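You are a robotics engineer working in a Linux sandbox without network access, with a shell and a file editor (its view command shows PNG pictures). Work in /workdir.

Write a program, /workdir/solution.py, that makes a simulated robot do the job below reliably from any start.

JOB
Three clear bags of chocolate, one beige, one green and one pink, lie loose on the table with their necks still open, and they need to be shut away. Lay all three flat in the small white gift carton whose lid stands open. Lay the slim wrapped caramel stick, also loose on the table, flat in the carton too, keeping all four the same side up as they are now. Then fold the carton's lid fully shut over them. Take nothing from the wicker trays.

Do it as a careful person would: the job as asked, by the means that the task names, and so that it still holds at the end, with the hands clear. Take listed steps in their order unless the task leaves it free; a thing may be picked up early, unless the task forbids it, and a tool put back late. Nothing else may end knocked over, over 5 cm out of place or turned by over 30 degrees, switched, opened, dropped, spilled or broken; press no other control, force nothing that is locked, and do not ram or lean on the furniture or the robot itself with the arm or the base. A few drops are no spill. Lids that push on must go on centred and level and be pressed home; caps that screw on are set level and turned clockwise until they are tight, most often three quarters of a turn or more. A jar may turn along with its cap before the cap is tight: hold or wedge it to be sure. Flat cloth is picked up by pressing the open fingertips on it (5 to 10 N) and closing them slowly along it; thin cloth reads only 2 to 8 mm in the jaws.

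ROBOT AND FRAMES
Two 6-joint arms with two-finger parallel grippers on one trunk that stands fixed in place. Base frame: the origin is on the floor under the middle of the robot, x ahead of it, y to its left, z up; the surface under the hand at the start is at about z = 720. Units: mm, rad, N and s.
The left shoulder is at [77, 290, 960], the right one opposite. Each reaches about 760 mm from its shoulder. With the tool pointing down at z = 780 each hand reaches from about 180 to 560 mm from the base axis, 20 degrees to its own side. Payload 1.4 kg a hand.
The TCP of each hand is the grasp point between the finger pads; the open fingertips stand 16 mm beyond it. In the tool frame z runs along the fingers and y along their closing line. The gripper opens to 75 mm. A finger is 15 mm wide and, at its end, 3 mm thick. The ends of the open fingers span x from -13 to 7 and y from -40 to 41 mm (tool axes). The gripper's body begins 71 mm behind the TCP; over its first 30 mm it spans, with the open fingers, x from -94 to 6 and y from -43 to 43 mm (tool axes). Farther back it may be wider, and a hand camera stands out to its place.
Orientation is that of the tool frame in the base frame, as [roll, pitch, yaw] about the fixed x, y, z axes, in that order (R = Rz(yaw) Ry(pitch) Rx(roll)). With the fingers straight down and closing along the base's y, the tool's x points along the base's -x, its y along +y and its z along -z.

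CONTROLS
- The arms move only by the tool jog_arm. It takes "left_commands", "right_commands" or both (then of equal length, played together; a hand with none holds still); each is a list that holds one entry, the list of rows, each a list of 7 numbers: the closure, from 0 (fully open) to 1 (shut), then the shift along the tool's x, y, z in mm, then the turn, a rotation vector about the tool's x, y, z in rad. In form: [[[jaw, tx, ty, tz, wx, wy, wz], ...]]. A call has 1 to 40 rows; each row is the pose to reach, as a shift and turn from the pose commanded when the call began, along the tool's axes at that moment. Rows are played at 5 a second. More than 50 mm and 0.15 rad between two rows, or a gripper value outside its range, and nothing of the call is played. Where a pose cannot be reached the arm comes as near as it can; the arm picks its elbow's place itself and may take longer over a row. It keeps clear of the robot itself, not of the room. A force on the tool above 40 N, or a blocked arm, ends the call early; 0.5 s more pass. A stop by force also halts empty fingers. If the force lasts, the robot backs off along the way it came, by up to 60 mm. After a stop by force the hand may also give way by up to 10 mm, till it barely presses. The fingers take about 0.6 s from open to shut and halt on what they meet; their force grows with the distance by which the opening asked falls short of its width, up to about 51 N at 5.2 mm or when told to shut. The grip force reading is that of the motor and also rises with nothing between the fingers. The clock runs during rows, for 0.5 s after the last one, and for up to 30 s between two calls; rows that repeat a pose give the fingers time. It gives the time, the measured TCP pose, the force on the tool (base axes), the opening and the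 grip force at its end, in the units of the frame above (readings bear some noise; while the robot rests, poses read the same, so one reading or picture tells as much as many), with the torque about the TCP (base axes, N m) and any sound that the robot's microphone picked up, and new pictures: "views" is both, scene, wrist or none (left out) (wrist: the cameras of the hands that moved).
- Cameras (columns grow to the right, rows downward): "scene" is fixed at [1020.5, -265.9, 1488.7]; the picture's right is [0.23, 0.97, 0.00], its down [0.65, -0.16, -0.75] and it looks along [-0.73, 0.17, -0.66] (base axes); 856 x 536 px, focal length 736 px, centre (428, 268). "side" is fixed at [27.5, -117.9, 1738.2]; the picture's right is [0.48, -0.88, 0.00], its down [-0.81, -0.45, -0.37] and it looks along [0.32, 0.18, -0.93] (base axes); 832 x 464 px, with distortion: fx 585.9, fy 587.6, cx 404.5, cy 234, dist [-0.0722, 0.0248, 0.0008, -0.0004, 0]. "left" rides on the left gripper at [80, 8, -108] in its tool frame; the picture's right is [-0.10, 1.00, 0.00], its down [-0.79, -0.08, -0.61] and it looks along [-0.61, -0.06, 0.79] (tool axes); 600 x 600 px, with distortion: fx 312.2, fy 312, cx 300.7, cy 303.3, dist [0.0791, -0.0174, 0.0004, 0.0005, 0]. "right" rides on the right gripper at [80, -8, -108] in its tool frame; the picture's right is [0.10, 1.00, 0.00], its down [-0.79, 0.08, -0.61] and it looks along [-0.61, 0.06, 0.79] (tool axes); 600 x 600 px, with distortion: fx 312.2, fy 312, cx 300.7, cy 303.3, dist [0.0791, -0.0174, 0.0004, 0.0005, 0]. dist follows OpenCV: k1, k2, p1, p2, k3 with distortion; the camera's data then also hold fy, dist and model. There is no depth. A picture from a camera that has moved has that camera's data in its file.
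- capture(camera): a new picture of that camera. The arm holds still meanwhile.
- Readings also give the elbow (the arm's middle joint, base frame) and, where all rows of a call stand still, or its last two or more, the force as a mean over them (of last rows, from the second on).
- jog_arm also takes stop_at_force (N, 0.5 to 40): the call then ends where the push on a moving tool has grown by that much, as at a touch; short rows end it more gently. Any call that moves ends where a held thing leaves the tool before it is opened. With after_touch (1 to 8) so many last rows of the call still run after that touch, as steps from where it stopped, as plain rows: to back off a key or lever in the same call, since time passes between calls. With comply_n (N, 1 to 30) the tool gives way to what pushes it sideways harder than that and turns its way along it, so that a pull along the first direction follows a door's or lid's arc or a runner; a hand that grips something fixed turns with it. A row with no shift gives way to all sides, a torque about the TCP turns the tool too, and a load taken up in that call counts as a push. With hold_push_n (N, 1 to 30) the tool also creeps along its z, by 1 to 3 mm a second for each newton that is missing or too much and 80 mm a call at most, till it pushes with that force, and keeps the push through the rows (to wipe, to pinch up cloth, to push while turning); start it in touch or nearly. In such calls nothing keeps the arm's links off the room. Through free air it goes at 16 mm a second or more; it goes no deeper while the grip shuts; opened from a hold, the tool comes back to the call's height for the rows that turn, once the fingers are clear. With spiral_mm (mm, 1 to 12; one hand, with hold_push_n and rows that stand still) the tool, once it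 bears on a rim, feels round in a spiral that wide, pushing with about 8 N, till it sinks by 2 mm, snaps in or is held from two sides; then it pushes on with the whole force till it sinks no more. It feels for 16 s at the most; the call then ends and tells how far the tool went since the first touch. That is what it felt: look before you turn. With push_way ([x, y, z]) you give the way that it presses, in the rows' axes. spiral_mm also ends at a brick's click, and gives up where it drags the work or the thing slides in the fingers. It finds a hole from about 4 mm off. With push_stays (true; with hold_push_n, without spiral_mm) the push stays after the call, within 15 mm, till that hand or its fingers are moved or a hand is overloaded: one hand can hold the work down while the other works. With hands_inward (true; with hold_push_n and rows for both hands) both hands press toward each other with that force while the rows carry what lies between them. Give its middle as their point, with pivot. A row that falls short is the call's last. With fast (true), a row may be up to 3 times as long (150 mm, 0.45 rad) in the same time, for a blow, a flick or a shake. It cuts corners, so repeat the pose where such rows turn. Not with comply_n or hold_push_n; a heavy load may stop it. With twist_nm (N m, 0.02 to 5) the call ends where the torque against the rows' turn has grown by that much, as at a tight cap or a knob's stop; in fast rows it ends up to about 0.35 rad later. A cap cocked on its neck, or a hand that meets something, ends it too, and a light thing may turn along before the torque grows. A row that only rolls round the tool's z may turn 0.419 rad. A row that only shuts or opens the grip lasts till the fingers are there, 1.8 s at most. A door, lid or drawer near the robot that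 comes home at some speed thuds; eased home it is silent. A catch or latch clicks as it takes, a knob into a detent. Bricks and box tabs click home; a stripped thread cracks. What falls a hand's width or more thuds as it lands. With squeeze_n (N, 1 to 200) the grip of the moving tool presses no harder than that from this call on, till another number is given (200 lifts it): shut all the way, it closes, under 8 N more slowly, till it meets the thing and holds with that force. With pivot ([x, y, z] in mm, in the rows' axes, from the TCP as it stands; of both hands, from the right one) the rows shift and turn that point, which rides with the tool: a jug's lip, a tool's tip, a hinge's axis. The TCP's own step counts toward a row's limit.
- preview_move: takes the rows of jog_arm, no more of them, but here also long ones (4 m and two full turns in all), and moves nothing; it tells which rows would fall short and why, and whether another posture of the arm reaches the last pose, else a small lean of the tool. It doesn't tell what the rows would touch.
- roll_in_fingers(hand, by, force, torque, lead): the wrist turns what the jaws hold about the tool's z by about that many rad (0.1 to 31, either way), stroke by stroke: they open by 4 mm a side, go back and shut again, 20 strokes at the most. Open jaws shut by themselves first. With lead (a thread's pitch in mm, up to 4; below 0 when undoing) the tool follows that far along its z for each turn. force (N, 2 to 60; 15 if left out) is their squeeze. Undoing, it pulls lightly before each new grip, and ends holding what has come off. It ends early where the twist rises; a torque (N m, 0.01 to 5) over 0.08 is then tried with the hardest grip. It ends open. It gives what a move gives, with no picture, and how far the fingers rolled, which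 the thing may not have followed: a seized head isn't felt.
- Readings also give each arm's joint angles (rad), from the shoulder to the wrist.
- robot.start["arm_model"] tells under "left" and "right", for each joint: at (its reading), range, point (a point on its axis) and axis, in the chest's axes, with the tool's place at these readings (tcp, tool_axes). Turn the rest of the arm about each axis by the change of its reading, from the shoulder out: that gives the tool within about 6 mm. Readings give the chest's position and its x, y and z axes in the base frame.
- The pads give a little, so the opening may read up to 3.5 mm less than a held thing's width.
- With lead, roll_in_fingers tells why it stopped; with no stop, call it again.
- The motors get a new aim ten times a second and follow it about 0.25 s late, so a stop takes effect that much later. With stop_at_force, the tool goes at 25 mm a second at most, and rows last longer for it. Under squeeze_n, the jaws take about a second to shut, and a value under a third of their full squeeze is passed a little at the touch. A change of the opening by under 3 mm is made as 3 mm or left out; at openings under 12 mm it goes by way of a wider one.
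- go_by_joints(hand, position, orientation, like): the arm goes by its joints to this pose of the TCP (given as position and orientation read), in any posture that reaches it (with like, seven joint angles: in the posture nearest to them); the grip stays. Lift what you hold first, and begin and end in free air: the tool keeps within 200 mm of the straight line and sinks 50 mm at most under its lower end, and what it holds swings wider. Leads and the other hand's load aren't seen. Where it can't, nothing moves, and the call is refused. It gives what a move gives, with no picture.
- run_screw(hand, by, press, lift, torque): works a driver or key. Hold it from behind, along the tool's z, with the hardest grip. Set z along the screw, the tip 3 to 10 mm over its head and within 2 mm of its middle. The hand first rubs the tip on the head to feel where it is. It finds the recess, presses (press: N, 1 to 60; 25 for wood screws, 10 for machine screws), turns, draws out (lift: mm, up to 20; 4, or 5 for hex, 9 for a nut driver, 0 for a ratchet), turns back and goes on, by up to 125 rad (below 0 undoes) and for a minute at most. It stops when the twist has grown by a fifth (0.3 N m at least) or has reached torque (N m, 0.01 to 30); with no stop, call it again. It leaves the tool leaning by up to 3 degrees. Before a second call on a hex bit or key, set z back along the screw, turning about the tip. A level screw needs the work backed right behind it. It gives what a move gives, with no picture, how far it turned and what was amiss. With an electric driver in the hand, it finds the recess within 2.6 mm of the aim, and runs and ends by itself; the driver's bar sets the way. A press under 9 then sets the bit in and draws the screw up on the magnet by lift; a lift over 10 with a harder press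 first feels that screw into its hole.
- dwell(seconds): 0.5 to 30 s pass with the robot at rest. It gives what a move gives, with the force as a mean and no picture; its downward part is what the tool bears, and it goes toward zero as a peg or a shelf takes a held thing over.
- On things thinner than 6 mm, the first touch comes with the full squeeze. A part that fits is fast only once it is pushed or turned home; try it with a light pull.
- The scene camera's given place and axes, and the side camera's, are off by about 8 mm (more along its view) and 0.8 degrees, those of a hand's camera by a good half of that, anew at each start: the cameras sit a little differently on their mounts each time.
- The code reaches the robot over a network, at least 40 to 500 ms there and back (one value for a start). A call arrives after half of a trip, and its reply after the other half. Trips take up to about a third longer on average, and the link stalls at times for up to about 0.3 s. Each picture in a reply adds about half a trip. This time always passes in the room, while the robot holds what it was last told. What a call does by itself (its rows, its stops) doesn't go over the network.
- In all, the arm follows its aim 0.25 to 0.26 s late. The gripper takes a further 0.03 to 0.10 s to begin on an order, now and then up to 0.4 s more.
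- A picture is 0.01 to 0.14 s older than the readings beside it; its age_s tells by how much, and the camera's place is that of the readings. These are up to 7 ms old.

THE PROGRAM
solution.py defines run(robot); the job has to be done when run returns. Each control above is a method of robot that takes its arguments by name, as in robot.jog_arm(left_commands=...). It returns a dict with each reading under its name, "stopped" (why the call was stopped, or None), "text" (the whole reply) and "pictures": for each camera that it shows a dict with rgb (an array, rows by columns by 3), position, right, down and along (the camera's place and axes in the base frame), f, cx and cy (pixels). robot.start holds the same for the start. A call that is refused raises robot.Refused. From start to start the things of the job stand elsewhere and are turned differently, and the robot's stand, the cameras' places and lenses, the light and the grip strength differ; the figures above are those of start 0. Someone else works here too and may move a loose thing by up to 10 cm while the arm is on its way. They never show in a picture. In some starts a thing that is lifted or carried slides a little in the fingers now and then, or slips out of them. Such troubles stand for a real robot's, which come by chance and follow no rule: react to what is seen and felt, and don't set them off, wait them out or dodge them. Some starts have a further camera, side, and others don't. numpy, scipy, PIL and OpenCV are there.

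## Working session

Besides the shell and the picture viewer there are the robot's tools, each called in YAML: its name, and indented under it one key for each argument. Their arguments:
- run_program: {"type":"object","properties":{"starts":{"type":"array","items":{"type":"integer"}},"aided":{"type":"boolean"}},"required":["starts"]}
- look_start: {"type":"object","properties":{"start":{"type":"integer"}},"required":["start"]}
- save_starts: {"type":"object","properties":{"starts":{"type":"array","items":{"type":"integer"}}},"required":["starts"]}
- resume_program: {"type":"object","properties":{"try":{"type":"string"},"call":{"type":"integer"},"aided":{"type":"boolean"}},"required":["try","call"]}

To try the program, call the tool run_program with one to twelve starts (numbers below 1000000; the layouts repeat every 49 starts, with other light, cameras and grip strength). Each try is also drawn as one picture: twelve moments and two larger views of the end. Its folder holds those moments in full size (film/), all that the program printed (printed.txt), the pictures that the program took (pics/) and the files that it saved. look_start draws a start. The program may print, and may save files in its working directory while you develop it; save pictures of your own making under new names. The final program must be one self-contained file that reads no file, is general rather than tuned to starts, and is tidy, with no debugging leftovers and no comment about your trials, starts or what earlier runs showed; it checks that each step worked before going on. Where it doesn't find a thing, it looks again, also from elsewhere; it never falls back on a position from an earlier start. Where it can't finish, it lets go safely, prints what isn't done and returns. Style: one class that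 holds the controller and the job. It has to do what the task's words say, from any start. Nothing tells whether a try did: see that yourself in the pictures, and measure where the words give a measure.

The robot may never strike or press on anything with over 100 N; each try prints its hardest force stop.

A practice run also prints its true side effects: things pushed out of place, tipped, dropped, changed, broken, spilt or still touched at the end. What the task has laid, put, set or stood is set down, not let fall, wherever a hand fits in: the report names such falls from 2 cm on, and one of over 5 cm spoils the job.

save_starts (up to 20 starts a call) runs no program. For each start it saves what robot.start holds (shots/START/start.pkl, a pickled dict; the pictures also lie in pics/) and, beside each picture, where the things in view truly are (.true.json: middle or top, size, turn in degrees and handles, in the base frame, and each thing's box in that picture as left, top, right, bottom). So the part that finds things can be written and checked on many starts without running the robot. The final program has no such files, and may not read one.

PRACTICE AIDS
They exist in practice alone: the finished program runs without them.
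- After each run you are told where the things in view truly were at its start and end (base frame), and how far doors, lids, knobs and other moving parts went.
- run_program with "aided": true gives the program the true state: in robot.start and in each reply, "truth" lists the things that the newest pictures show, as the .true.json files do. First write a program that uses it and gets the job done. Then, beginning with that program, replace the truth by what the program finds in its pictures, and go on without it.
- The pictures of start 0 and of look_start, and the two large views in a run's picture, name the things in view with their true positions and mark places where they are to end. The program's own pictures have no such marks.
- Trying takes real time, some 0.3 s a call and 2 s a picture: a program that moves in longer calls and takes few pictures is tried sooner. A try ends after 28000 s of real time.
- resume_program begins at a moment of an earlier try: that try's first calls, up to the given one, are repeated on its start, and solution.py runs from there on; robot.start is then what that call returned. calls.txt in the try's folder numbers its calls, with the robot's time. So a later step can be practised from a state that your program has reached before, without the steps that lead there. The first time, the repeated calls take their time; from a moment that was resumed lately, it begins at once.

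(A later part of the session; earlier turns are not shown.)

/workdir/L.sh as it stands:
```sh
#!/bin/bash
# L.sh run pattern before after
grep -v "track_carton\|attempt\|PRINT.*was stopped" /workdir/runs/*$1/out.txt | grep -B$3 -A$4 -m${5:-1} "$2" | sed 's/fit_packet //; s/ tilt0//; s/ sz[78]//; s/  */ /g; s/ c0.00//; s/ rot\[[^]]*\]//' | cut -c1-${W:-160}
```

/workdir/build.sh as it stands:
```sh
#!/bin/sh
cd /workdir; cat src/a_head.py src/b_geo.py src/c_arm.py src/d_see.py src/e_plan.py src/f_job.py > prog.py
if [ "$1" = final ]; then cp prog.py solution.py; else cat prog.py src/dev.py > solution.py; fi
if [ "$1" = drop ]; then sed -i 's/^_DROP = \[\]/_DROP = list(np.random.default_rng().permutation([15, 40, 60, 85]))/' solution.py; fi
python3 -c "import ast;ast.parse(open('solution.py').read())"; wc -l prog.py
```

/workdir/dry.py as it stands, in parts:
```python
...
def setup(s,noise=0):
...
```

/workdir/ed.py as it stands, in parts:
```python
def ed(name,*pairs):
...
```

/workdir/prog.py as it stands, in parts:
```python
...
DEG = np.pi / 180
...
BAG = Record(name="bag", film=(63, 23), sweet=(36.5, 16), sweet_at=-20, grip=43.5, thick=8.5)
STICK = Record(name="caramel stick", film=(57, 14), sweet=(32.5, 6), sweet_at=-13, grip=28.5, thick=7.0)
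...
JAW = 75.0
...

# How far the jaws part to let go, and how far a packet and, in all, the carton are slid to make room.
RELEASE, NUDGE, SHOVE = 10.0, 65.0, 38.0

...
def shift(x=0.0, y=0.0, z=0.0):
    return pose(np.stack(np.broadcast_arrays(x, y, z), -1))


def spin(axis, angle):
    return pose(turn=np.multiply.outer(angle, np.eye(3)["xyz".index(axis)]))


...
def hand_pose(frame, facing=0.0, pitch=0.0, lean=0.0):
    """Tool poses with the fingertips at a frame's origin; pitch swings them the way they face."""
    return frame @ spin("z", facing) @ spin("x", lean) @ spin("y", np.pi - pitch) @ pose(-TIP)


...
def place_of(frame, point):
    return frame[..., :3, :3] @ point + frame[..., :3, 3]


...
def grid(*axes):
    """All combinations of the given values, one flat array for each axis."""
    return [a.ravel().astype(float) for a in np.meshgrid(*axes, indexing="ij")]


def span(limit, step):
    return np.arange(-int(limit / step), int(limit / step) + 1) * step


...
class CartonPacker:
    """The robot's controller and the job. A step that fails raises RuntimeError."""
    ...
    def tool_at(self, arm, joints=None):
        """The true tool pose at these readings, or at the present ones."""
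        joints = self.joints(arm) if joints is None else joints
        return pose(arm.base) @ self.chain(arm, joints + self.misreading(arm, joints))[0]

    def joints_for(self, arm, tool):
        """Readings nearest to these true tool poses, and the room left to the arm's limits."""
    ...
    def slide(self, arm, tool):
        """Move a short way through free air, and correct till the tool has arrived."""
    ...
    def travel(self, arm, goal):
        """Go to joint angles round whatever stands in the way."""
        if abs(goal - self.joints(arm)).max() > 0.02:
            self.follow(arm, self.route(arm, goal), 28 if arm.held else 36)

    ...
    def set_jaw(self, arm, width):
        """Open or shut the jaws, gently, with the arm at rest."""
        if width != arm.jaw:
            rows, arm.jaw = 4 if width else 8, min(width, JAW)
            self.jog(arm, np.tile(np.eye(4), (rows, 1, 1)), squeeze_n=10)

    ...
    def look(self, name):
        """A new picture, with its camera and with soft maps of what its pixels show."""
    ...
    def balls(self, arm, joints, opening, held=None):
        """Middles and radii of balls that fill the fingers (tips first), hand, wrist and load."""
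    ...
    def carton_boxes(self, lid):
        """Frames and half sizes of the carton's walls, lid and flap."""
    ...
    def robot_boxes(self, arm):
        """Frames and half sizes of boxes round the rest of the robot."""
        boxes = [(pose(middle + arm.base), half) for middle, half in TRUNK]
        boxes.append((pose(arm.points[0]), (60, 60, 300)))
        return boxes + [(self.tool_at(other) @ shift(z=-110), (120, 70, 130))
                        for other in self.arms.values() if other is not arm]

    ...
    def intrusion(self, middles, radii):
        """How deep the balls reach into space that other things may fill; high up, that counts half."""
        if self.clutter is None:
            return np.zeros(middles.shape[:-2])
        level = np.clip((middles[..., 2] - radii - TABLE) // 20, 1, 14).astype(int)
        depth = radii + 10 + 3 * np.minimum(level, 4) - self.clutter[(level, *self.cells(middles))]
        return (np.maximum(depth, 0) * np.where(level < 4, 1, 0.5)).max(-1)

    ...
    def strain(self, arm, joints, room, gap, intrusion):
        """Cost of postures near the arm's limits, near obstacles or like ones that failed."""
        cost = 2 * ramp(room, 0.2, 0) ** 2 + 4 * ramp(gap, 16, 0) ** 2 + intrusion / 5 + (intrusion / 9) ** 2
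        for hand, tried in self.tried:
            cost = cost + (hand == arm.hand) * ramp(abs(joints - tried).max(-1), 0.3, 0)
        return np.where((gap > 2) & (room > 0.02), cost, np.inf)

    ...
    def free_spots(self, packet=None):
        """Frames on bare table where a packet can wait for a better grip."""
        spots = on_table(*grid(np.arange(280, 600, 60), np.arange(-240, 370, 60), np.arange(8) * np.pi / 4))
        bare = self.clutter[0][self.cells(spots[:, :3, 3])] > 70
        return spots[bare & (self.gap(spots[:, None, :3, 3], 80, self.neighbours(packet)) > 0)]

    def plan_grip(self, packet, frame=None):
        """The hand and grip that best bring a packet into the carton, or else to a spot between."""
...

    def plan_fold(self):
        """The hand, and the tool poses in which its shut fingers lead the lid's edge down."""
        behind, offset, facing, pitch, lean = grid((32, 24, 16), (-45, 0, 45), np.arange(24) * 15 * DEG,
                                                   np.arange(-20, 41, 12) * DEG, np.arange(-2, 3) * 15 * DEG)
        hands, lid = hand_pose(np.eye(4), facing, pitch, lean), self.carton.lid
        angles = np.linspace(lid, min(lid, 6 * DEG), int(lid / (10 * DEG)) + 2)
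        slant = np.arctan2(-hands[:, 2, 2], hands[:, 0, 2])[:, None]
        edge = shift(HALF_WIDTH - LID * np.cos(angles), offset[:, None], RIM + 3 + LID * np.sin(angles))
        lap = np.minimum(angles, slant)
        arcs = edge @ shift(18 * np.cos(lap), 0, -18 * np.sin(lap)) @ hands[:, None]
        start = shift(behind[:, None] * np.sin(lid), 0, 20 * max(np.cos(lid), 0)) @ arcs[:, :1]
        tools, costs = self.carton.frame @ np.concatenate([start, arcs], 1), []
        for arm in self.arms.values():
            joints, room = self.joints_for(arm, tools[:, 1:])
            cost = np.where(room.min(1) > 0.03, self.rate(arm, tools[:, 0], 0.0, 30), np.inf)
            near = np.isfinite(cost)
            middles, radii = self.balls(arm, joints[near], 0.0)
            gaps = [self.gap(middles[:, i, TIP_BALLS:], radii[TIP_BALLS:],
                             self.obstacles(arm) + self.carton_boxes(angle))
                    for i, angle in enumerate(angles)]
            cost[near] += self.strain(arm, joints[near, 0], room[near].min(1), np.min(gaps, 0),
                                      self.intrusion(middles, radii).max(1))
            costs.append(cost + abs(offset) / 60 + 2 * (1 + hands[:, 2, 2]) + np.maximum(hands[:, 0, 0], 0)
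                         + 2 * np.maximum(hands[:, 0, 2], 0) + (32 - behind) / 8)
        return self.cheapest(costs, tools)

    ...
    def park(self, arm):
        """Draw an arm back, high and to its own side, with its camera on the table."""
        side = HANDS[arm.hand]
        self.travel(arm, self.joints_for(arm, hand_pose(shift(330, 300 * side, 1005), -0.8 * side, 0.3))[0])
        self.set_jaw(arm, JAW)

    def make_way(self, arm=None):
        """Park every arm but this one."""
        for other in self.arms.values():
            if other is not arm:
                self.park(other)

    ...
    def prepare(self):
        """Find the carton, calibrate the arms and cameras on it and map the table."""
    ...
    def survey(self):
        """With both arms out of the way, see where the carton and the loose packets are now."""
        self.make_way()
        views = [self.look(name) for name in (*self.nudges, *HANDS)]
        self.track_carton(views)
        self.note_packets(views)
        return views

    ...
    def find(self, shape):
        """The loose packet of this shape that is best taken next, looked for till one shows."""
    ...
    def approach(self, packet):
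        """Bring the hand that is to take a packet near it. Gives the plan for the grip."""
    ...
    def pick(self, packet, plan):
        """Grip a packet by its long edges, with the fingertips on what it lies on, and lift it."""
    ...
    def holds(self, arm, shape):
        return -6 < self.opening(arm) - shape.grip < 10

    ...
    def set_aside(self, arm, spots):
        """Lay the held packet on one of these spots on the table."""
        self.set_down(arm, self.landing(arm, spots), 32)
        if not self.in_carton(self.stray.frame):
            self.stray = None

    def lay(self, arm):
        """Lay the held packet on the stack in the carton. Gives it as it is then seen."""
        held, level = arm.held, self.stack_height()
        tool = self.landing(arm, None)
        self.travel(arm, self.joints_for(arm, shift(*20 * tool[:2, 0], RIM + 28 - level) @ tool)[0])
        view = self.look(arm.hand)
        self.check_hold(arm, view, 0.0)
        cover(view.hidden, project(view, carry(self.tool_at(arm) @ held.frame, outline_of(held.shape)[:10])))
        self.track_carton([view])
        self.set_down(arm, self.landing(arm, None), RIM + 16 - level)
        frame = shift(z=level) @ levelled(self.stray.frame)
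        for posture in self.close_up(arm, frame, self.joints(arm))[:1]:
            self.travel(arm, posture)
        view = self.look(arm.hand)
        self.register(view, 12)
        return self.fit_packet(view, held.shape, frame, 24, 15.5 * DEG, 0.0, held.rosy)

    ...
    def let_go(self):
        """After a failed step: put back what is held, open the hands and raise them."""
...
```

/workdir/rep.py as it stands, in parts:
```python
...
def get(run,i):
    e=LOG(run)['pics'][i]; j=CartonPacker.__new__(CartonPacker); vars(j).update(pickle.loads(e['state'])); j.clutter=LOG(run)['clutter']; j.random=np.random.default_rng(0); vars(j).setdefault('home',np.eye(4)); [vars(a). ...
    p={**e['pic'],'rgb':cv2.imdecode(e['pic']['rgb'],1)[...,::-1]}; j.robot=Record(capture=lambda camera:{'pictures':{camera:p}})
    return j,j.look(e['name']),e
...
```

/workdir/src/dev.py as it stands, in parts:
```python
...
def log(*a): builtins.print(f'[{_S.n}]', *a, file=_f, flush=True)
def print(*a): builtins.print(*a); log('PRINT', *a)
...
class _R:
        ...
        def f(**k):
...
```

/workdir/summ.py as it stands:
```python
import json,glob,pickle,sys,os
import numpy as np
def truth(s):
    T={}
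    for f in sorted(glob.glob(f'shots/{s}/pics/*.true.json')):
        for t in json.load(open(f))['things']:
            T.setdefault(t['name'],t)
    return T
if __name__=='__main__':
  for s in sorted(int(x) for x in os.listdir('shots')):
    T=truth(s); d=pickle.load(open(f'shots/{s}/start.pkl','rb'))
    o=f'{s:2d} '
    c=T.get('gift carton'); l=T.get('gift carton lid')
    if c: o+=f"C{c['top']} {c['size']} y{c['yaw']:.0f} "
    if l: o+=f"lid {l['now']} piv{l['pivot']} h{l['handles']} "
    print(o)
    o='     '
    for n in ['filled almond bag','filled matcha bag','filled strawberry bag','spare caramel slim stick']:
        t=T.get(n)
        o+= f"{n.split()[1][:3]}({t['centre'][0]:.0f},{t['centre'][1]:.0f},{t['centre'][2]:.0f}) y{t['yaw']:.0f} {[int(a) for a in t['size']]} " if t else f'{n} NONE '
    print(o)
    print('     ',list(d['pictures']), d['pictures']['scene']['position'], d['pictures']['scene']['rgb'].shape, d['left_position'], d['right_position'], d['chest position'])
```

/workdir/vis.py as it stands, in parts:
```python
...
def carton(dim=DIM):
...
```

run_program:
  starts: [987,1036,1005,1009]
  aided: true

```text
start 987: the program ran to its end; ended at 630 s after 271 calls; force stops 0; side effects: none; picture: runs/033_start987/film.png
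truly, at the start (base frame, mm): filled almond bag middle [451.0, -163.0, 724.0], turned 51.0 degrees; gift carton top [567.0, -43.0, 722.0], turned 152.0 degrees; filled matcha bag middle [639.0, -184.0, 724.0], turned 128.0 degrees; filled strawberry bag middle [356.0, 193.0, 724.0], turned 74.0 degrees; spare caramel slim stick middle [507.0, 262.0, 723.0], turned -156.0 degrees; gift carton lid middle [493.0, -4.0, 810.0], turned to 120.1 degrees (shut 0.0, open 150.0); gift carton middle [567.0, -43.0, 739.0], turned 152.0 degrees; sponge middle [345.0, 488.0, 736.0]
truly, at the end (base frame, mm): filled almond bag middle [573.0, -39.0, 728.0], turned 152.0 degrees; gift carton top [568.0, -42.0, 722.0], turned 152.0 degrees; filled matcha bag middle [577.0, -39.0, 737.0], turned 150.0 degrees; filled strawberry bag middle [577.0, -41.0, 745.0], turned -30.0 degrees; spare caramel slim stick middle [579.0, -40.0, 753.0], turned -28.0 degrees; gift carton lid middle [571.0, -44.0, 759.0], turned to -0.0 degrees (shut 0.0, open 150.0); sponge middle [345.0, 488.0, 736.0]; spray bottle middle [467.0, 591.0, 855.0], turned 10.0 degrees
truly, parts that move: gift carton lid turns from 0 (shut) to 150 (open) degrees: 120.1 at the start, -0 to 120.5 on the way, -0 at the end; spray bottle trigger turns from 0 (shut) to 20 (open) degrees: -0 at the start, -0 to -0 on the way, -0 at the end
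The job is done.

start 1036: the program ran to its end; ended at 770 s after 329 calls; force stops 0; side effects: none; picture: runs/033_start1036/film.png
truly, at the start (base frame, mm): filled almond bag middle [451.0, -163.0, 724.0], turned 51.0 degrees; gift carton top [567.0, -43.0, 722.0], turned 152.0 degrees; filled matcha bag middle [639.0, -184.0, 724.0], turned 128.0 degrees; filled strawberry bag middle [356.0, 193.0, 724.0], turned 74.0 degrees; spare caramel slim stick middle [507.0, 262.0, 723.0], turned -156.0 degrees; gift carton lid middle [493.0, -4.0, 810.0], turned to 120.1 degrees (shut 0.0, open 150.0); gift carton middle [567.0, -43.0, 739.0], turned 152.0 degrees; sponge middle [345.0, 488.0, 736.0]
truly, at the end (base frame, mm): gift carton top [574.0, -42.0, 722.0], turned 153.0 degrees; gift carton lid middle [577.0, -43.0, 759.0], turned to -0.0 degrees (shut 0.0, open 150.0); spray bottle trigger middle [431.0, 584.0, 945.0], turned to -0.0 degrees (shut 0.0, open 20.0); sponge middle [345.0, 488.0, 736.0]; spray bottle middle [467.0, 591.0, 855.0], turned 10.0 degrees
truly, parts that move: gift carton lid turns from 0 (shut) to 150 (open) degrees: 120.1 at the start, -0 to 120.6 on the way, -0 at the end; spray bottle trigger turns from 0 (shut) to 20 (open) degrees: -0 at the start, -0 to -0 on the way, -0 at the end
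Setback: the right arm was stopped: stopped in row 14 (right hand): the held thing left the tool; the commanded pose is now the measured one.
Setback: the lid stands 4 degrees open.
The job is done.

start 1005: the program ran to its end; ended at 469 s after 198 calls; force stops 0; side effects: none; picture: runs/033_start1005/film.png
truly, at the start (base frame, mm): filled almond bag middle [468.0, -228.0, 724.0], turned -131.0 degrees; gift carton top [526.0, 32.0, 722.0], turned -127.0 degrees; filled matcha bag middle [278.0, -261.0, 724.0], turned -87.0 degrees; filled strawberry bag middle [317.0, 280.0, 724.0], turned -48.0 degrees; spare caramel slim stick middle [544.0, 267.0, 723.0], turned -9.0 degrees; gift carton lid middle [475.0, -34.0, 810.0], turned to 120.1 degrees (shut 0.0, open 150.0); cake menu card middle [339.0, -461.0, 757.0], turned -86.0 degrees; berry cake middle [370.0, -414.0, 760.0], turned -86.0 degrees; pistachio cake middle [381.0, -469.0, 761.0], turned -86.0 degrees; berry cake middle [400.0, -411.0, 759.0], turned -86.0 degrees; pistachio cake middle [411.0, -467.0, 761.0], turned -86.0 degrees; tart menu card middle [347.0, -559.0, 749.0], turned -87.0 degrees; white cake middle [441.0, -459.0, 762.0], turned -86.0 degrees; lemon cake middle [436.0, -405.0, 762.0], turned -86.0 degrees; milk tart middle [387.0, -575.0, 760.0], turned -87.0 degrees; dark cake middle [424.0, -519.0, 757.0], turned -85.0 degrees
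truly, at the end (base frame, mm): filled almond bag middle [538.0, 43.0, 737.0], turned -126.0 degrees; gift carton top [526.0, 32.0, 722.0], turned -128.0 degrees; filled matcha bag middle [539.0, 42.0, 745.0], turned 53.0 degrees; filled strawberry bag middle [533.0, 32.0, 728.0], turned -128.0 degrees; spare caramel slim stick middle [540.0, 34.0, 753.0], turned -127.0 degrees; gift carton lid middle [528.0, 35.0, 759.0], turned to -0.0 degrees (shut 0.0, open 150.0); berry cake middle [370.0, -414.0, 760.0], turned -86.0 degrees; berry cake middle [400.0, -411.0, 759.0], turned -86.0 degrees; lemon cake middle [436.0, -405.0, 762.0], turned -86.0 degrees; lemon cake middle [465.0, -401.0, 762.0], turned -86.0 degrees; cake menu card middle [339.0, -461.0, 757.0], turned -86.0 degrees; pistachio cake middle [381.0, -469.0, 761.0], turned -86.0 degrees; pistachio cake middle [411.0, -467.0, 761.0], turned -86.0 degrees; lemon cake middle [494.0, -399.0, 764.0], turned -86.0 degrees; white cake middle [441.0, -459.0, 762.0], turned -86.0 degrees; white cake middle [473.0, -455.0, 764.0], turned -86.0 degrees
truly, parts that move: gift carton lid turns from 0 (shut) to 150 (open) degrees: 120.1 at the start, -0 to 120.6 on the way, -0 at the end; spray bottle trigger turns from 0 (shut) to 20 (open) degrees: -0 at the start, -0 to -0 on the way, -0 at the end
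The job is done.

start 1009: the program ran to its end; ended at 443 s after 198 calls; force stops 0; side effects: none; picture: runs/033_start1009/film.png
truly, at the start (base frame, mm): filled almond bag middle [363.0, -112.0, 724.0], turned 6.0 degrees; gift carton top [435.0, 142.0, 722.0], turned 50.0 degrees; filled matcha bag middle [424.0, -256.0, 724.0], turned -79.0 degrees; filled strawberry bag middle [417.0, 335.0, 724.0], turned -79.0 degrees; spare caramel slim stick middle [652.0, 271.0, 723.0], turned -100.0 degrees; gift carton lid middle [488.0, 206.0, 810.0], turned to 120.1 degrees (shut 0.0, open 150.0); berry cake middle [355.0, -428.0, 760.0], turned -89.0 degrees; cake menu card middle [322.0, -474.0, 757.0], turned -89.0 degrees; berry cake middle [384.0, -427.0, 759.0], turned -89.0 degrees; pistachio cake middle [363.0, -484.0, 761.0], turned -89.0 degrees; pistachio cake middle [392.0, -483.0, 761.0], turned -89.0 degrees; lemon cake middle [421.0, -423.0, 762.0], turned -89.0 degrees; white cake middle [424.0, -477.0, 762.0], turned -89.0 degrees; lemon cake middle [450.0, -421.0, 762.0], turned -89.0 degrees; white cake middle [456.0, -474.0, 764.0], turned -89.0 degrees; dark cake middle [403.0, -536.0, 757.0], turned -88.0 degrees
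truly, at the end (base frame, mm): filled almond bag middle [433.0, 145.0, 728.0], turned 50.0 degrees; gift carton top [435.0, 142.0, 722.0], turned 50.0 degrees; filled matcha bag middle [443.0, 146.0, 745.0], turned 51.0 degrees; filled strawberry bag middle [436.0, 144.0, 737.0], turned -126.0 degrees; spare caramel slim stick middle [443.0, 144.0, 753.0], turned -129.0 degrees; gift carton lid middle [432.0, 139.0, 759.0], turned to -0.0 degrees (shut 0.0, open 150.0); berry cake middle [355.0, -428.0, 760.0], turned -89.0 degrees; berry cake middle [384.0, -427.0, 759.0], turned -89.0 degrees; lemon cake middle [421.0, -423.0, 762.0], turned -89.0 degrees; lemon cake middle [450.0, -421.0, 762.0], turned -89.0 degrees; cake menu card middle [322.0, -474.0, 757.0], turned -89.0 degrees; lemon cake middle [479.0, -420.0, 764.0], turned -89.0 degrees; pistachio cake middle [363.0, -484.0, 761.0], turned -89.0 degrees; pistachio cake middle [392.0, -483.0, 761.0], turned -89.0 degrees; white cake middle [424.0, -477.0, 762.0], turned -89.0 degrees; white cake middle [456.0, -474.0, 764.0], turned -89.0 degrees
truly, parts that move: gift carton lid turns from 0 (shut) to 150 (open) degrees: 120.1 at the start, -0 to 120.6 on the way, -0 at the end; spray bottle trigger turns from 0 (shut) to 20 (open) degrees: -0 at the start, -0 to -0 on the way, -0 at the end
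The job is done.
```

```bash
cd /workdir && rm -rf runs/*/pics; python3 t30.py 033; cat t30.py | head -12; grep -h "calibrate\|sight_carton" runs/033*/out.txt | cut -c1-140; W=150 ./L.sh 033_start1036 "row 14" 3 22;  W=150 ./L.sh 033_start1036 "degrees open" 5 0; grep "lay o" runs/033_start1005/out.txt | cut -c1-150
```

```text
33_1005 x -4 y  6 z 8 sw-14+ t0 | x-16 y  3 z17 sw-17+ t0 | x-16 y  4 z25 sw 24- t0 | x-10 y 10 z33 sw -3+ t0
33_1009 x  1 y  3 z 8 sw-17+ t0 | x  2 y  1 z17 sw 20- t0 | x  8 y -4 z25 sw-24+ t0 | x  7 y -5 z33 sw  8- t0
33_1036 x  1 y -4 z 8 sw-24+ t0 | x -5 y-13 z17 sw-33+ t0 | x -3 y -3 z26 sw 17- t5 | x -4 y  0 z34 sw 13- t5
33_987 x -4 y -5 z 8 sw-25+ t0 | x -6 y -8 z17 sw-28+ t0 | x -7 y -5 z25 sw 15- t0 | x -8 y -8 z33 sw  5- t0
from rep import *
N=['filled almond bag','filled matcha bag','filled strawberry bag','spare caramel slim stick']
def stack(e):
    t=e['truth']['gift carton']; C=inv(on_table(*t.get('top',t.get('centre'))[:2],t['yaw']*DEG)); o=[]
    for n in N:
        t=e['truth'][n]; f=C@shift(*t['centre'])@spin('z',(t['yaw']+90)*DEG); sa=-13 if 'stick' in n else -20
        o.append((f[2,3],f"x{f[0,3]:3.0f} y{f[1,3]:3.0f} z{f[2,3]:2.0f} sw{place_of(f,[sa,0,0])[1]:3.0f}{'+' if f[1,0]>0 else '-'} t{t.get('tilt')}"))
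    return ' | '.join(s for z,s in sorted(o))
for p in sorted(sum([glob.glob(f'runs/{a}*/log.pkl') for a in sys.argv[1:]],[])):
    run=p.split('/')[1]; L=LOG(run)['pics']; k=[i for i,e in enumerate(L) if e['why']=='lay']
    print(f'{run[1:3]}_{run[9:]:3}',stack(L[k[-1]])); del L; import rep; rep._C.clear()
[8] sight_carton p2 met130 share0.86 ERR [4.5 9.7 6.5]/-2.8
[15] sight_carton p5 met144 share0.81 ERR [ 2.8  4.6 -1. ]/-1.2
[30] calibrate n10 miss[1.4 1.2 1.4 2.3 1.7 0.6 2.5 1.1 1.9 0.8] ERR [-3.2  3.7  0. ]/-0.6
[10] sight_carton p4 met125 share0.86 ERR [ 2.   2.4 -3. ]/0.0
[26] calibrate n10 miss[0.8 1.4 0.8 1.3 1.4 0.9 0.8 1.4 1.1 0.6] ERR [0.3 1.1 0. ]/0.4
[17] sight_carton p7 met131 share0.87 ERR [6.1 0.2 3.2]/-3.4
[26] calibrate n10 miss[1.  1.  2.4 1.1 0.8 0.7 1.4 0.2 1.4 1.6] ERR [-4.3 -0.5  0. ]/0.5
[21] sight_carton p9 met132 share0.85 ERR [-8.4 -0.4 -4.4]/-1.1
[26] calibrate n10 miss[2.7 0.8 2.  2.  1.5 1.9 2.  1.  2.  2.2] ERR [-5.4  1.   0. ]/0.1
[238] lower h4.6 d[ 0.3 -2. ] F[-1.0, -1.2, 1.4]
[239] set_jaw w28.5
[241] p64 pick o0.29 s0.63 r0.08 c1.00 t1.46 moved[5. 1.1 0. ]/1.5 ERR caramel [ 2.9 -1. 3.4]/2.3 tilt1
[242] TEXT stopped in row 14 (right hand): the held thing left the tool; the commanded pose is now the measured one ['stopped in row 14 (right hand): 
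[248] note_packets p68 car 1.89 [384. -23.]
[257] find_stray p72 s0.69 c0.99 [181.5 76.5 11.7]/-100.2 nod-3 ERR caramel [-10.4 -2.9 12.7]/1.3
[257] plan_grip 0.4 right p30 s0 l0 a-12 w54 
[257] plan_grip 0.4 right p30 s0 l0 a-12 w54 
[259] best_packet p73 refind o0.82 s0.74 r0.08 t1.52 ERR caramel [-0.6 -0.1 5.8]/1.3
[259] plan_grip 0.4 right p30 s0 l0 a-12 w54 
[262] best_packet p74 refind o0.63 s0.73 r0.08 t1.43 ERR caramel [-7.9 -3.4 7.8]/-0.2
[268] lower h-4.5 d[ 0.3 -1.9] F[-1.6, -0.2, 0.3]
[269] set_jaw w28.2
[271] p75 pick o0.28 s0.57 r0.08 c0.98 t1.37 moved[11. 0.3 -0. ]/1.5 ERR caramel [ 1.2 -1.7 5.9]/1.2
[273] p76 lay o0.00 s0.70 r0.08 c0.94 t1.18 moved[ 4.9 -1.3 0. ]/-3.0 ERR caramel [ 5.9 -1.6 3.5]/-1.5 tilt6
[273] fit_carton p76 right met65 share0.87 lid121.0 ERR [-1.1 -0.1 0.1]/0.5
[278] slide miss[-1. -1.2 -2.1]
[284] lower h1.4 d[4.9 1.5] F[-5.9, -2.3, 0.7]
[289] p77 lay o0.00 s0.78 r0.08 c0.98 t1.29 moved[-8. 1.8 0. ]/1.5 ERR caramel [-2.7 -1.6 -0.5]/-0.2 tilt5
[289] count_in True [-4.2 3.2 29.5]/-88.6 carton ERR [-1.1 -0.1 0. ]/0.5
[294] note_packets p81 
[294] plan_fold 0.1 right x[-0.9 0.3 0.1] z[-0.2 -0.2 -1. ]
[295] set_jaw w0.9
[300] TEXT None ['heard: thud']
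[305] lower h1.5 d[3.7 0.2] F[-11.7, -6.8, 2.5]
[308] fit_carton p82 right met126 share0.98 lid0.0 ERR [-3. -1.2 3.7]/0.7
[300] TEXT None ['heard: thud']
[305] lower h1.5 d[3.7 0.2] F[-11.7, -6.8, 2.5]
[308] fit_carton p82 right met126 share0.98 lid0.0 ERR [-3. -1.2 3.7]/0.7
[308] fit_carton p82 right met127 share0.99 lid4.0 ERR [-3. -1.1 4. ]/0.7
[308] fit_carton p82 right met65 share0.57 lid40.5 ERR [-2.9 -1.9 -4.1]/0.8
[308] PRINT Setback: the lid stands 4 degrees open.
[52] fit_packet p21 lay o0.04 s0.87 r0.15 c0.83 t1.28 moved[ 1.  0. -0.]/0.0 ERR strawberry [ 3.   1.3 -1.5]/-0.9 sz8 tilt1
[66] fit_packet p22 lay o0.00 s0.86 r0.15 c0.96 t1.38 moved[0. 0. 0.]/-1.5 ERR strawberry [2.5 1.5 0. ]/-1.7 sz8 tilt0
[89] fit_packet p30 lay o0.12 s0.73 r0.07 c1.00 t1.26 moved[1. 0. 0.]/0.0 ERR almond [3.5 3.2 0.6]/-0.7 sz8 tilt12
[103] fit_packet p31 lay o0.00 s0.88 r0.07 c1.00 t1.40 moved[-1. -0.  0.]/-0.0 ERR almond [ 3.2  2.3 -0.5]/-0.9 sz8 tilt0
[125] fit_packet p39 lay o0.02 s0.92 r-0.15 c0.81 t1.29 moved[1. 0. 0.]/-0.0 ERR matcha [-1.9 -2.6  2.3]/0.2 sz8 tilt12
[139] fit_packet p40 lay o0.00 s0.77 r-0.15 c0.80 t1.19 moved[-0. -1.  0.]/0.0 ERR almond [1.5 0.1 8. ]/179.4 sz8 tilt0
[162] fit_packet p48 lay o0.02 s0.86 r0.08 c0.94 t1.34 moved[-2. -0.  0.]/-0.0 ERR caramel [-0.8  1.7  0.1]/-0.8 sz7 tilt1
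[177] fit_packet p49 lay o0.00 s0.73 r0.08 c0.94 t1.23 moved[-1.  4.  0.]/-0.0 ERR caramel [-2.9  2.1  0.5]/-0.9 sz7 tilt0
```

```bash
cd /workdir && cp -r src src_v5 && python3 - <<'E'
from ed import ed
ed('e_plan','    def plan_fold(self):',
'''    def plan_pass(self, giver, taker, hold):
        """Tool poses in mid air at which one hand takes, with this hold, what the other holds."""
        x, y, z, yaw, roll, turn = grid((330, 400), span(60, 60), (900, 960), np.arange(-2, 3) * 20 * DEG,
                                        (-np.pi / 2, np.pi / 2), np.arange(24) * 15 * DEG)
        frames = shift(x, y, z) @ spin("z", yaw) @ spin("x", roll) @ spin("z", turn)
        tools, cost = np.array([frames @ inv(giver.held.frame), frames @ hold]), z / 200
        for arm, tool in zip((giver, taker), tools):
            joints, room = self.joints_for(arm, tool @ shift(z=np.array([0, -PART]))[:, None])
            middles, radii = self.balls(arm, joints, JAW)
            gap = self.gap(middles, radii, self.robot_boxes(arm)[:3] + self.carton_boxes(self.carton.lid))
            cost += self.strain(arm, joints, room / 2, gap - 15, self.intrusion(middles, radii)).max(0)
        if not np.isfinite(cost).any():
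            raise RuntimeError("the hands have no room to meet")
        return tools[:, cost.argmin()]

    def plan_fold(self):''')
ed('f_job','    def lay(self, arm):',
'''    def turn_over(self, giver):
        """Pass the held packet to the other hand, which takes it from beneath and lays it down."""
        held, taker = giver.held, next(arm for arm in self.arms.values() if arm is not giver)
        along, facing = (-42, np.pi) if place_of(inv(held.frame), [-3, 0, 16])[0] > -11 else (20, 0)
        hold = hand_pose(shift(along, 0, -8), facing, 10 * DEG)
        give, take = self.plan_pass(giver, taker, shift(z=held.shape.thick) @ spin("x", np.pi) @ hold)
        self.travel(giver, self.joints_for(giver, give)[0])
        self.slide(giver, give)
        self.travel(taker, self.joints_for(taker, take @ shift(z=-PART))[0])
        self.slide(taker, take)
        self.set_jaw(taker, 0)
        if not self.holds(taker, held.shape):
            raise RuntimeError(f"the {taker.hand} hand has missed the {held.shape.name}")
        self.set_jaw(giver, JAW)
        giver.held, taker.held, held.frame = None, held, inv(hold)
        self.slide(giver, give @ shift(z=-PART))
        self.park(giver)
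        self.set_aside(taker, self.free_spots())

    def lay(self, arm):''')
ed('a_head','''# How far the jaws part to let go, and how far a packet and, in all, the carton are slid to make room.
RELEASE, NUDGE, SHOVE = 10.0, 65.0, 38.0''','''# How far the jaws part to let go, and the hands before and after a pass.
RELEASE, PART = 10.0, 60.0

# How far a packet and, in all, the carton are slid to make room.
NUDGE, SHOVE = 65.0, 38.0''')
E
./build.sh; cat > exp5.py <<'E'

_sj = CartonPacker.set_jaw
def _set_jaw(s, a, w):
    _sj(s, a, w)
    if traceback.extract_stack()[-2].name == 'turn_over':
        s.look(a.hand); log('PASS', len(_S.pics) - 1, a.hand, s.readings['left_force'], s.readings['right_force'], s.readings['left_width'], s.readings['right_width'], s.tool_at(a)[:3, 2:].T.ravel())
CartonPacker.set_jaw = _set_jaw
def run(robot):
    j = _S.job = CartonPacker(_R(robot))
    j.prepare()
    try:
        for shape in (STICK, STICK, BAG, BAG):
            try:
                p = j.find(shape); plan = j.approach(p); j.pick(p, plan); j.turn_over(plan.arm); j.tried = []; j.survey()
                print([(_S.truth[n]['centre'], _S.truth[n].get('tilt')) for n in _N])
            except RuntimeError as e: print(e); j.let_go()
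    finally: pickle.dump(dict(pics=_S.pics, moves=_S.moves, clutter=_S.job.clutter), open('log.pkl', 'wb'))
E
cat prog.py src/dev.py exp5.py > solution.py
cat > t46.py <<'E'
from dry import *
def one(s):
    j=setup(s); j.prepare()
    for p in j.loose[2:]:
        try:
            pl=j.plan_grip(p); j.pick(p,pl); j.turn_over(pl.arm); j.o+=' T'; j.make_way()
        except RuntimeError as e: j.o+=' '+str(e); break
    return j.o
from multiprocessing import Pool
for o in Pool(2).imap(one,range(100,116)): print(o)
E
OMP_NUM_THREADS=1 OPENBLAS_NUM_THREADS=1 python3 t46.py
```

```text
1525 prog.py
100 |0.0l ^240 ^240 T |0.2l ^240 ^240 the right hand stays short of its aim
101* |0.0l ^240 ^240 T |5.4l p38 s-10 the hands have no room to meet
102* |0.0l ^240 ^240 T |6.4l p45 s-30 RELAY ^240 ^240 the right hand stays short of its aim
103* |0.2l ^240 ^240 T |0.0l ^240 ^240 the right hand stays short of its aim
104* |0.0l ^240 ^240 T |0.0l ^240 ^240 T
105* |0.1l ^237 ^229 T |0.0l ^240 ^240 T
106* |0.0l ^240 ^240 T |0.4l the hands have no room to meet
107* |2.9l p7 s0 RELAY ^240 ^304 T |3.5l p0 s0 RELAY ^234 ^219 the right hand stays short of its aim
108* |0.0l ^240 [6:4] ^270 the right hand stays short of its aim
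109* |0.0l ^240 ^240 T |0.4l ^240 ^240 the right hand stays short of its aim
110* |1.6l ^243 ^235 T |0.0l ^240 [8:10] ^279 the right hand stays short of its aim
111* |0.0l ^240 ^240 T |0.4l the hands have no room to meet
112* |0.0l ^240 ^240 T |0.0l ^240 ^240 the right hand stays short of its aim
113* |0.0l ^240 ^240 T |0.0l ^240 ^240 the right hand stays short of its aim
114* |0.0l ^240 ^240 T |0.0l ^240 ^240 T
115* |0.0l ^240 ^240 T |0.0l ^240 ^240 the right hand stays short of its aim
```

```bash
cd /workdir && cat > t46.py <<'E'
from dry import *
import traceback
def one(s):
    j=setup(s); j.prepare()
    for p in j.loose[3:]:
        try:
            pl=j.plan_grip(p); j.pick(p,pl); j.o+=f' face{pl.hold[0,0]:.0f}'; j.turn_over(pl.arm); j.o+=' T'; j.make_way()
        except RuntimeError as e: j.o+=' '+str(e)+str([f.name for f in traceback.extract_tb(e.__traceback__)])+str(len(j.free_spots())); break
    return j.o
from multiprocessing import Pool
for o in Pool(2).imap(one,[100,103,104,106,109,111]): print(o)
print(setup(0).arms['left'].limits)
E
OMP_NUM_THREADS=1 OPENBLAS_NUM_THREADS=1 python3 t46.py
```

```text
100 |0.2l face1 ^240 ^240 T
103* |0.0l face1 ^240 ^240 T
104* |0.0l face-1 ^240 ^240 T
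106* |0.4l face-1 the hands have no room to meet['one', 'turn_over', 'plan_pass']64
109* |0.4l face-1 ^240 ^240 T
111* |0.4l face-1 the hands have no room to meet['one', 'turn_over', 'plan_pass']128
[[-2.58 -1.54  0.03 -1.54  0.03 -2.06]
 [ 3.02  2.06  3.05  1.54  3.11  2.06]]
```

```bash
cd /workdir && ls && cat build.sh && wc -l src/*.py src_v5/*.py && cat exp5.py
```

```text
L.sh
an1.py
an2.py
an3.py
an4.py
an5.py
an6.py
build.sh
cal.pkl
cal5.pkl
clut
dry.py
dry2.py
ed.py
exp1.py
exp2.py
exp3.py
exp4.py
exp5.py
explib.py
fits.pkl
kin.py
mont.py
p1.py
p2.py
pics
pm.py
prog.py
rep.py
runs
shots
solution.py
src
src_v1
src_v2
src_v3
src_v4
src_v5
start0
summ.py
t1.py
t10.py
t11.py
t12.py
t13.py
t14.py
t15.py
t16.py
t17.py
t18.py
t19.py
t2.py
t20.py
t21.py
t22.py
t23.py
t24.py
t25.py
t26.py
t27.py
t28.py
t29.py
t3.py
t30.py
t31.npy
t31.py
t32.pkl
t32.py
t33.py
t34.py
t35.py
t36.pkl
t36.py
t37.py
t38.py
t39.py
t4.py
t40.py
t41.py
t42.py
t43.py
t44.py
t45.py
t46.py
t47.py
t48.py
t49.py
t5.py
t6.py
t7.py
t8.py
t9.py
t_plan.py
t_see.py
t_see2.py
t_see3.py
v
vis.py
#!/bin/sh
cd /workdir; cat src/a_head.py src/b_geo.py src/c_arm.py src/d_see.py src/e_plan.py src/f_job.py > prog.py
if [ "$1" = final ]; then cp prog.py solution.py; else cat prog.py src/dev.py > solution.py; fi
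if [ "$1" = drop ]; then sed -i 's/^_DROP = \[\]/_DROP = list(np.random.default_rng().permutation([15, 40, 60, 85]))/' solution.py; fi
python3 -c "import ast;ast.parse(open('solution.py').read())"; wc -l prog.py
    68 src/a_head.py
   174 src/b_geo.py
   167 src/c_arm.py
   371 src/d_see.py
    90 src/dev.py
   301 src/e_plan.py
   444 src/f_job.py
    65 src_v5/a_head.py
   174 src_v5/b_geo.py
   167 src_v5/c_arm.py
   371 src_v5/d_see.py
    90 src_v5/dev.py
   286 src_v5/e_plan.py
   425 src_v5/f_job.py
  3193 total

_sj = CartonPacker.set_jaw
def _set_jaw(s, a, w):
    _sj(s, a, w)
    if traceback.extract_stack()[-2].name == 'turn_over':
        s.look(a.hand); log('PASS', len(_S.pics) - 1, a.hand, s.readings['left_force'], s.readings['right_force'], s.readings['left_width'], s.readings['right_width'], s.tool_at(a)[:3, 2:].T.ravel())
CartonPacker.set_jaw = _set_jaw
def run(robot):
    j = _S.job = CartonPacker(_R(robot))
    j.prepare()
    try:
        for shape in (STICK, STICK, BAG, BAG):
            try:
                p = j.find(shape); plan = j.approach(p); j.pick(p, plan); j.turn_over(plan.arm); j.tried = []; j.survey()
                print([(_S.truth[n]['centre'], _S.truth[n].get('tilt')) for n in _N])
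            except RuntimeError as e: print(e); j.let_go()
    finally: pickle.dump(dict(pics=_S.pics, moves=_S.moves, clutter=_S.job.clutter), open('log.pkl', 'wb'))
```

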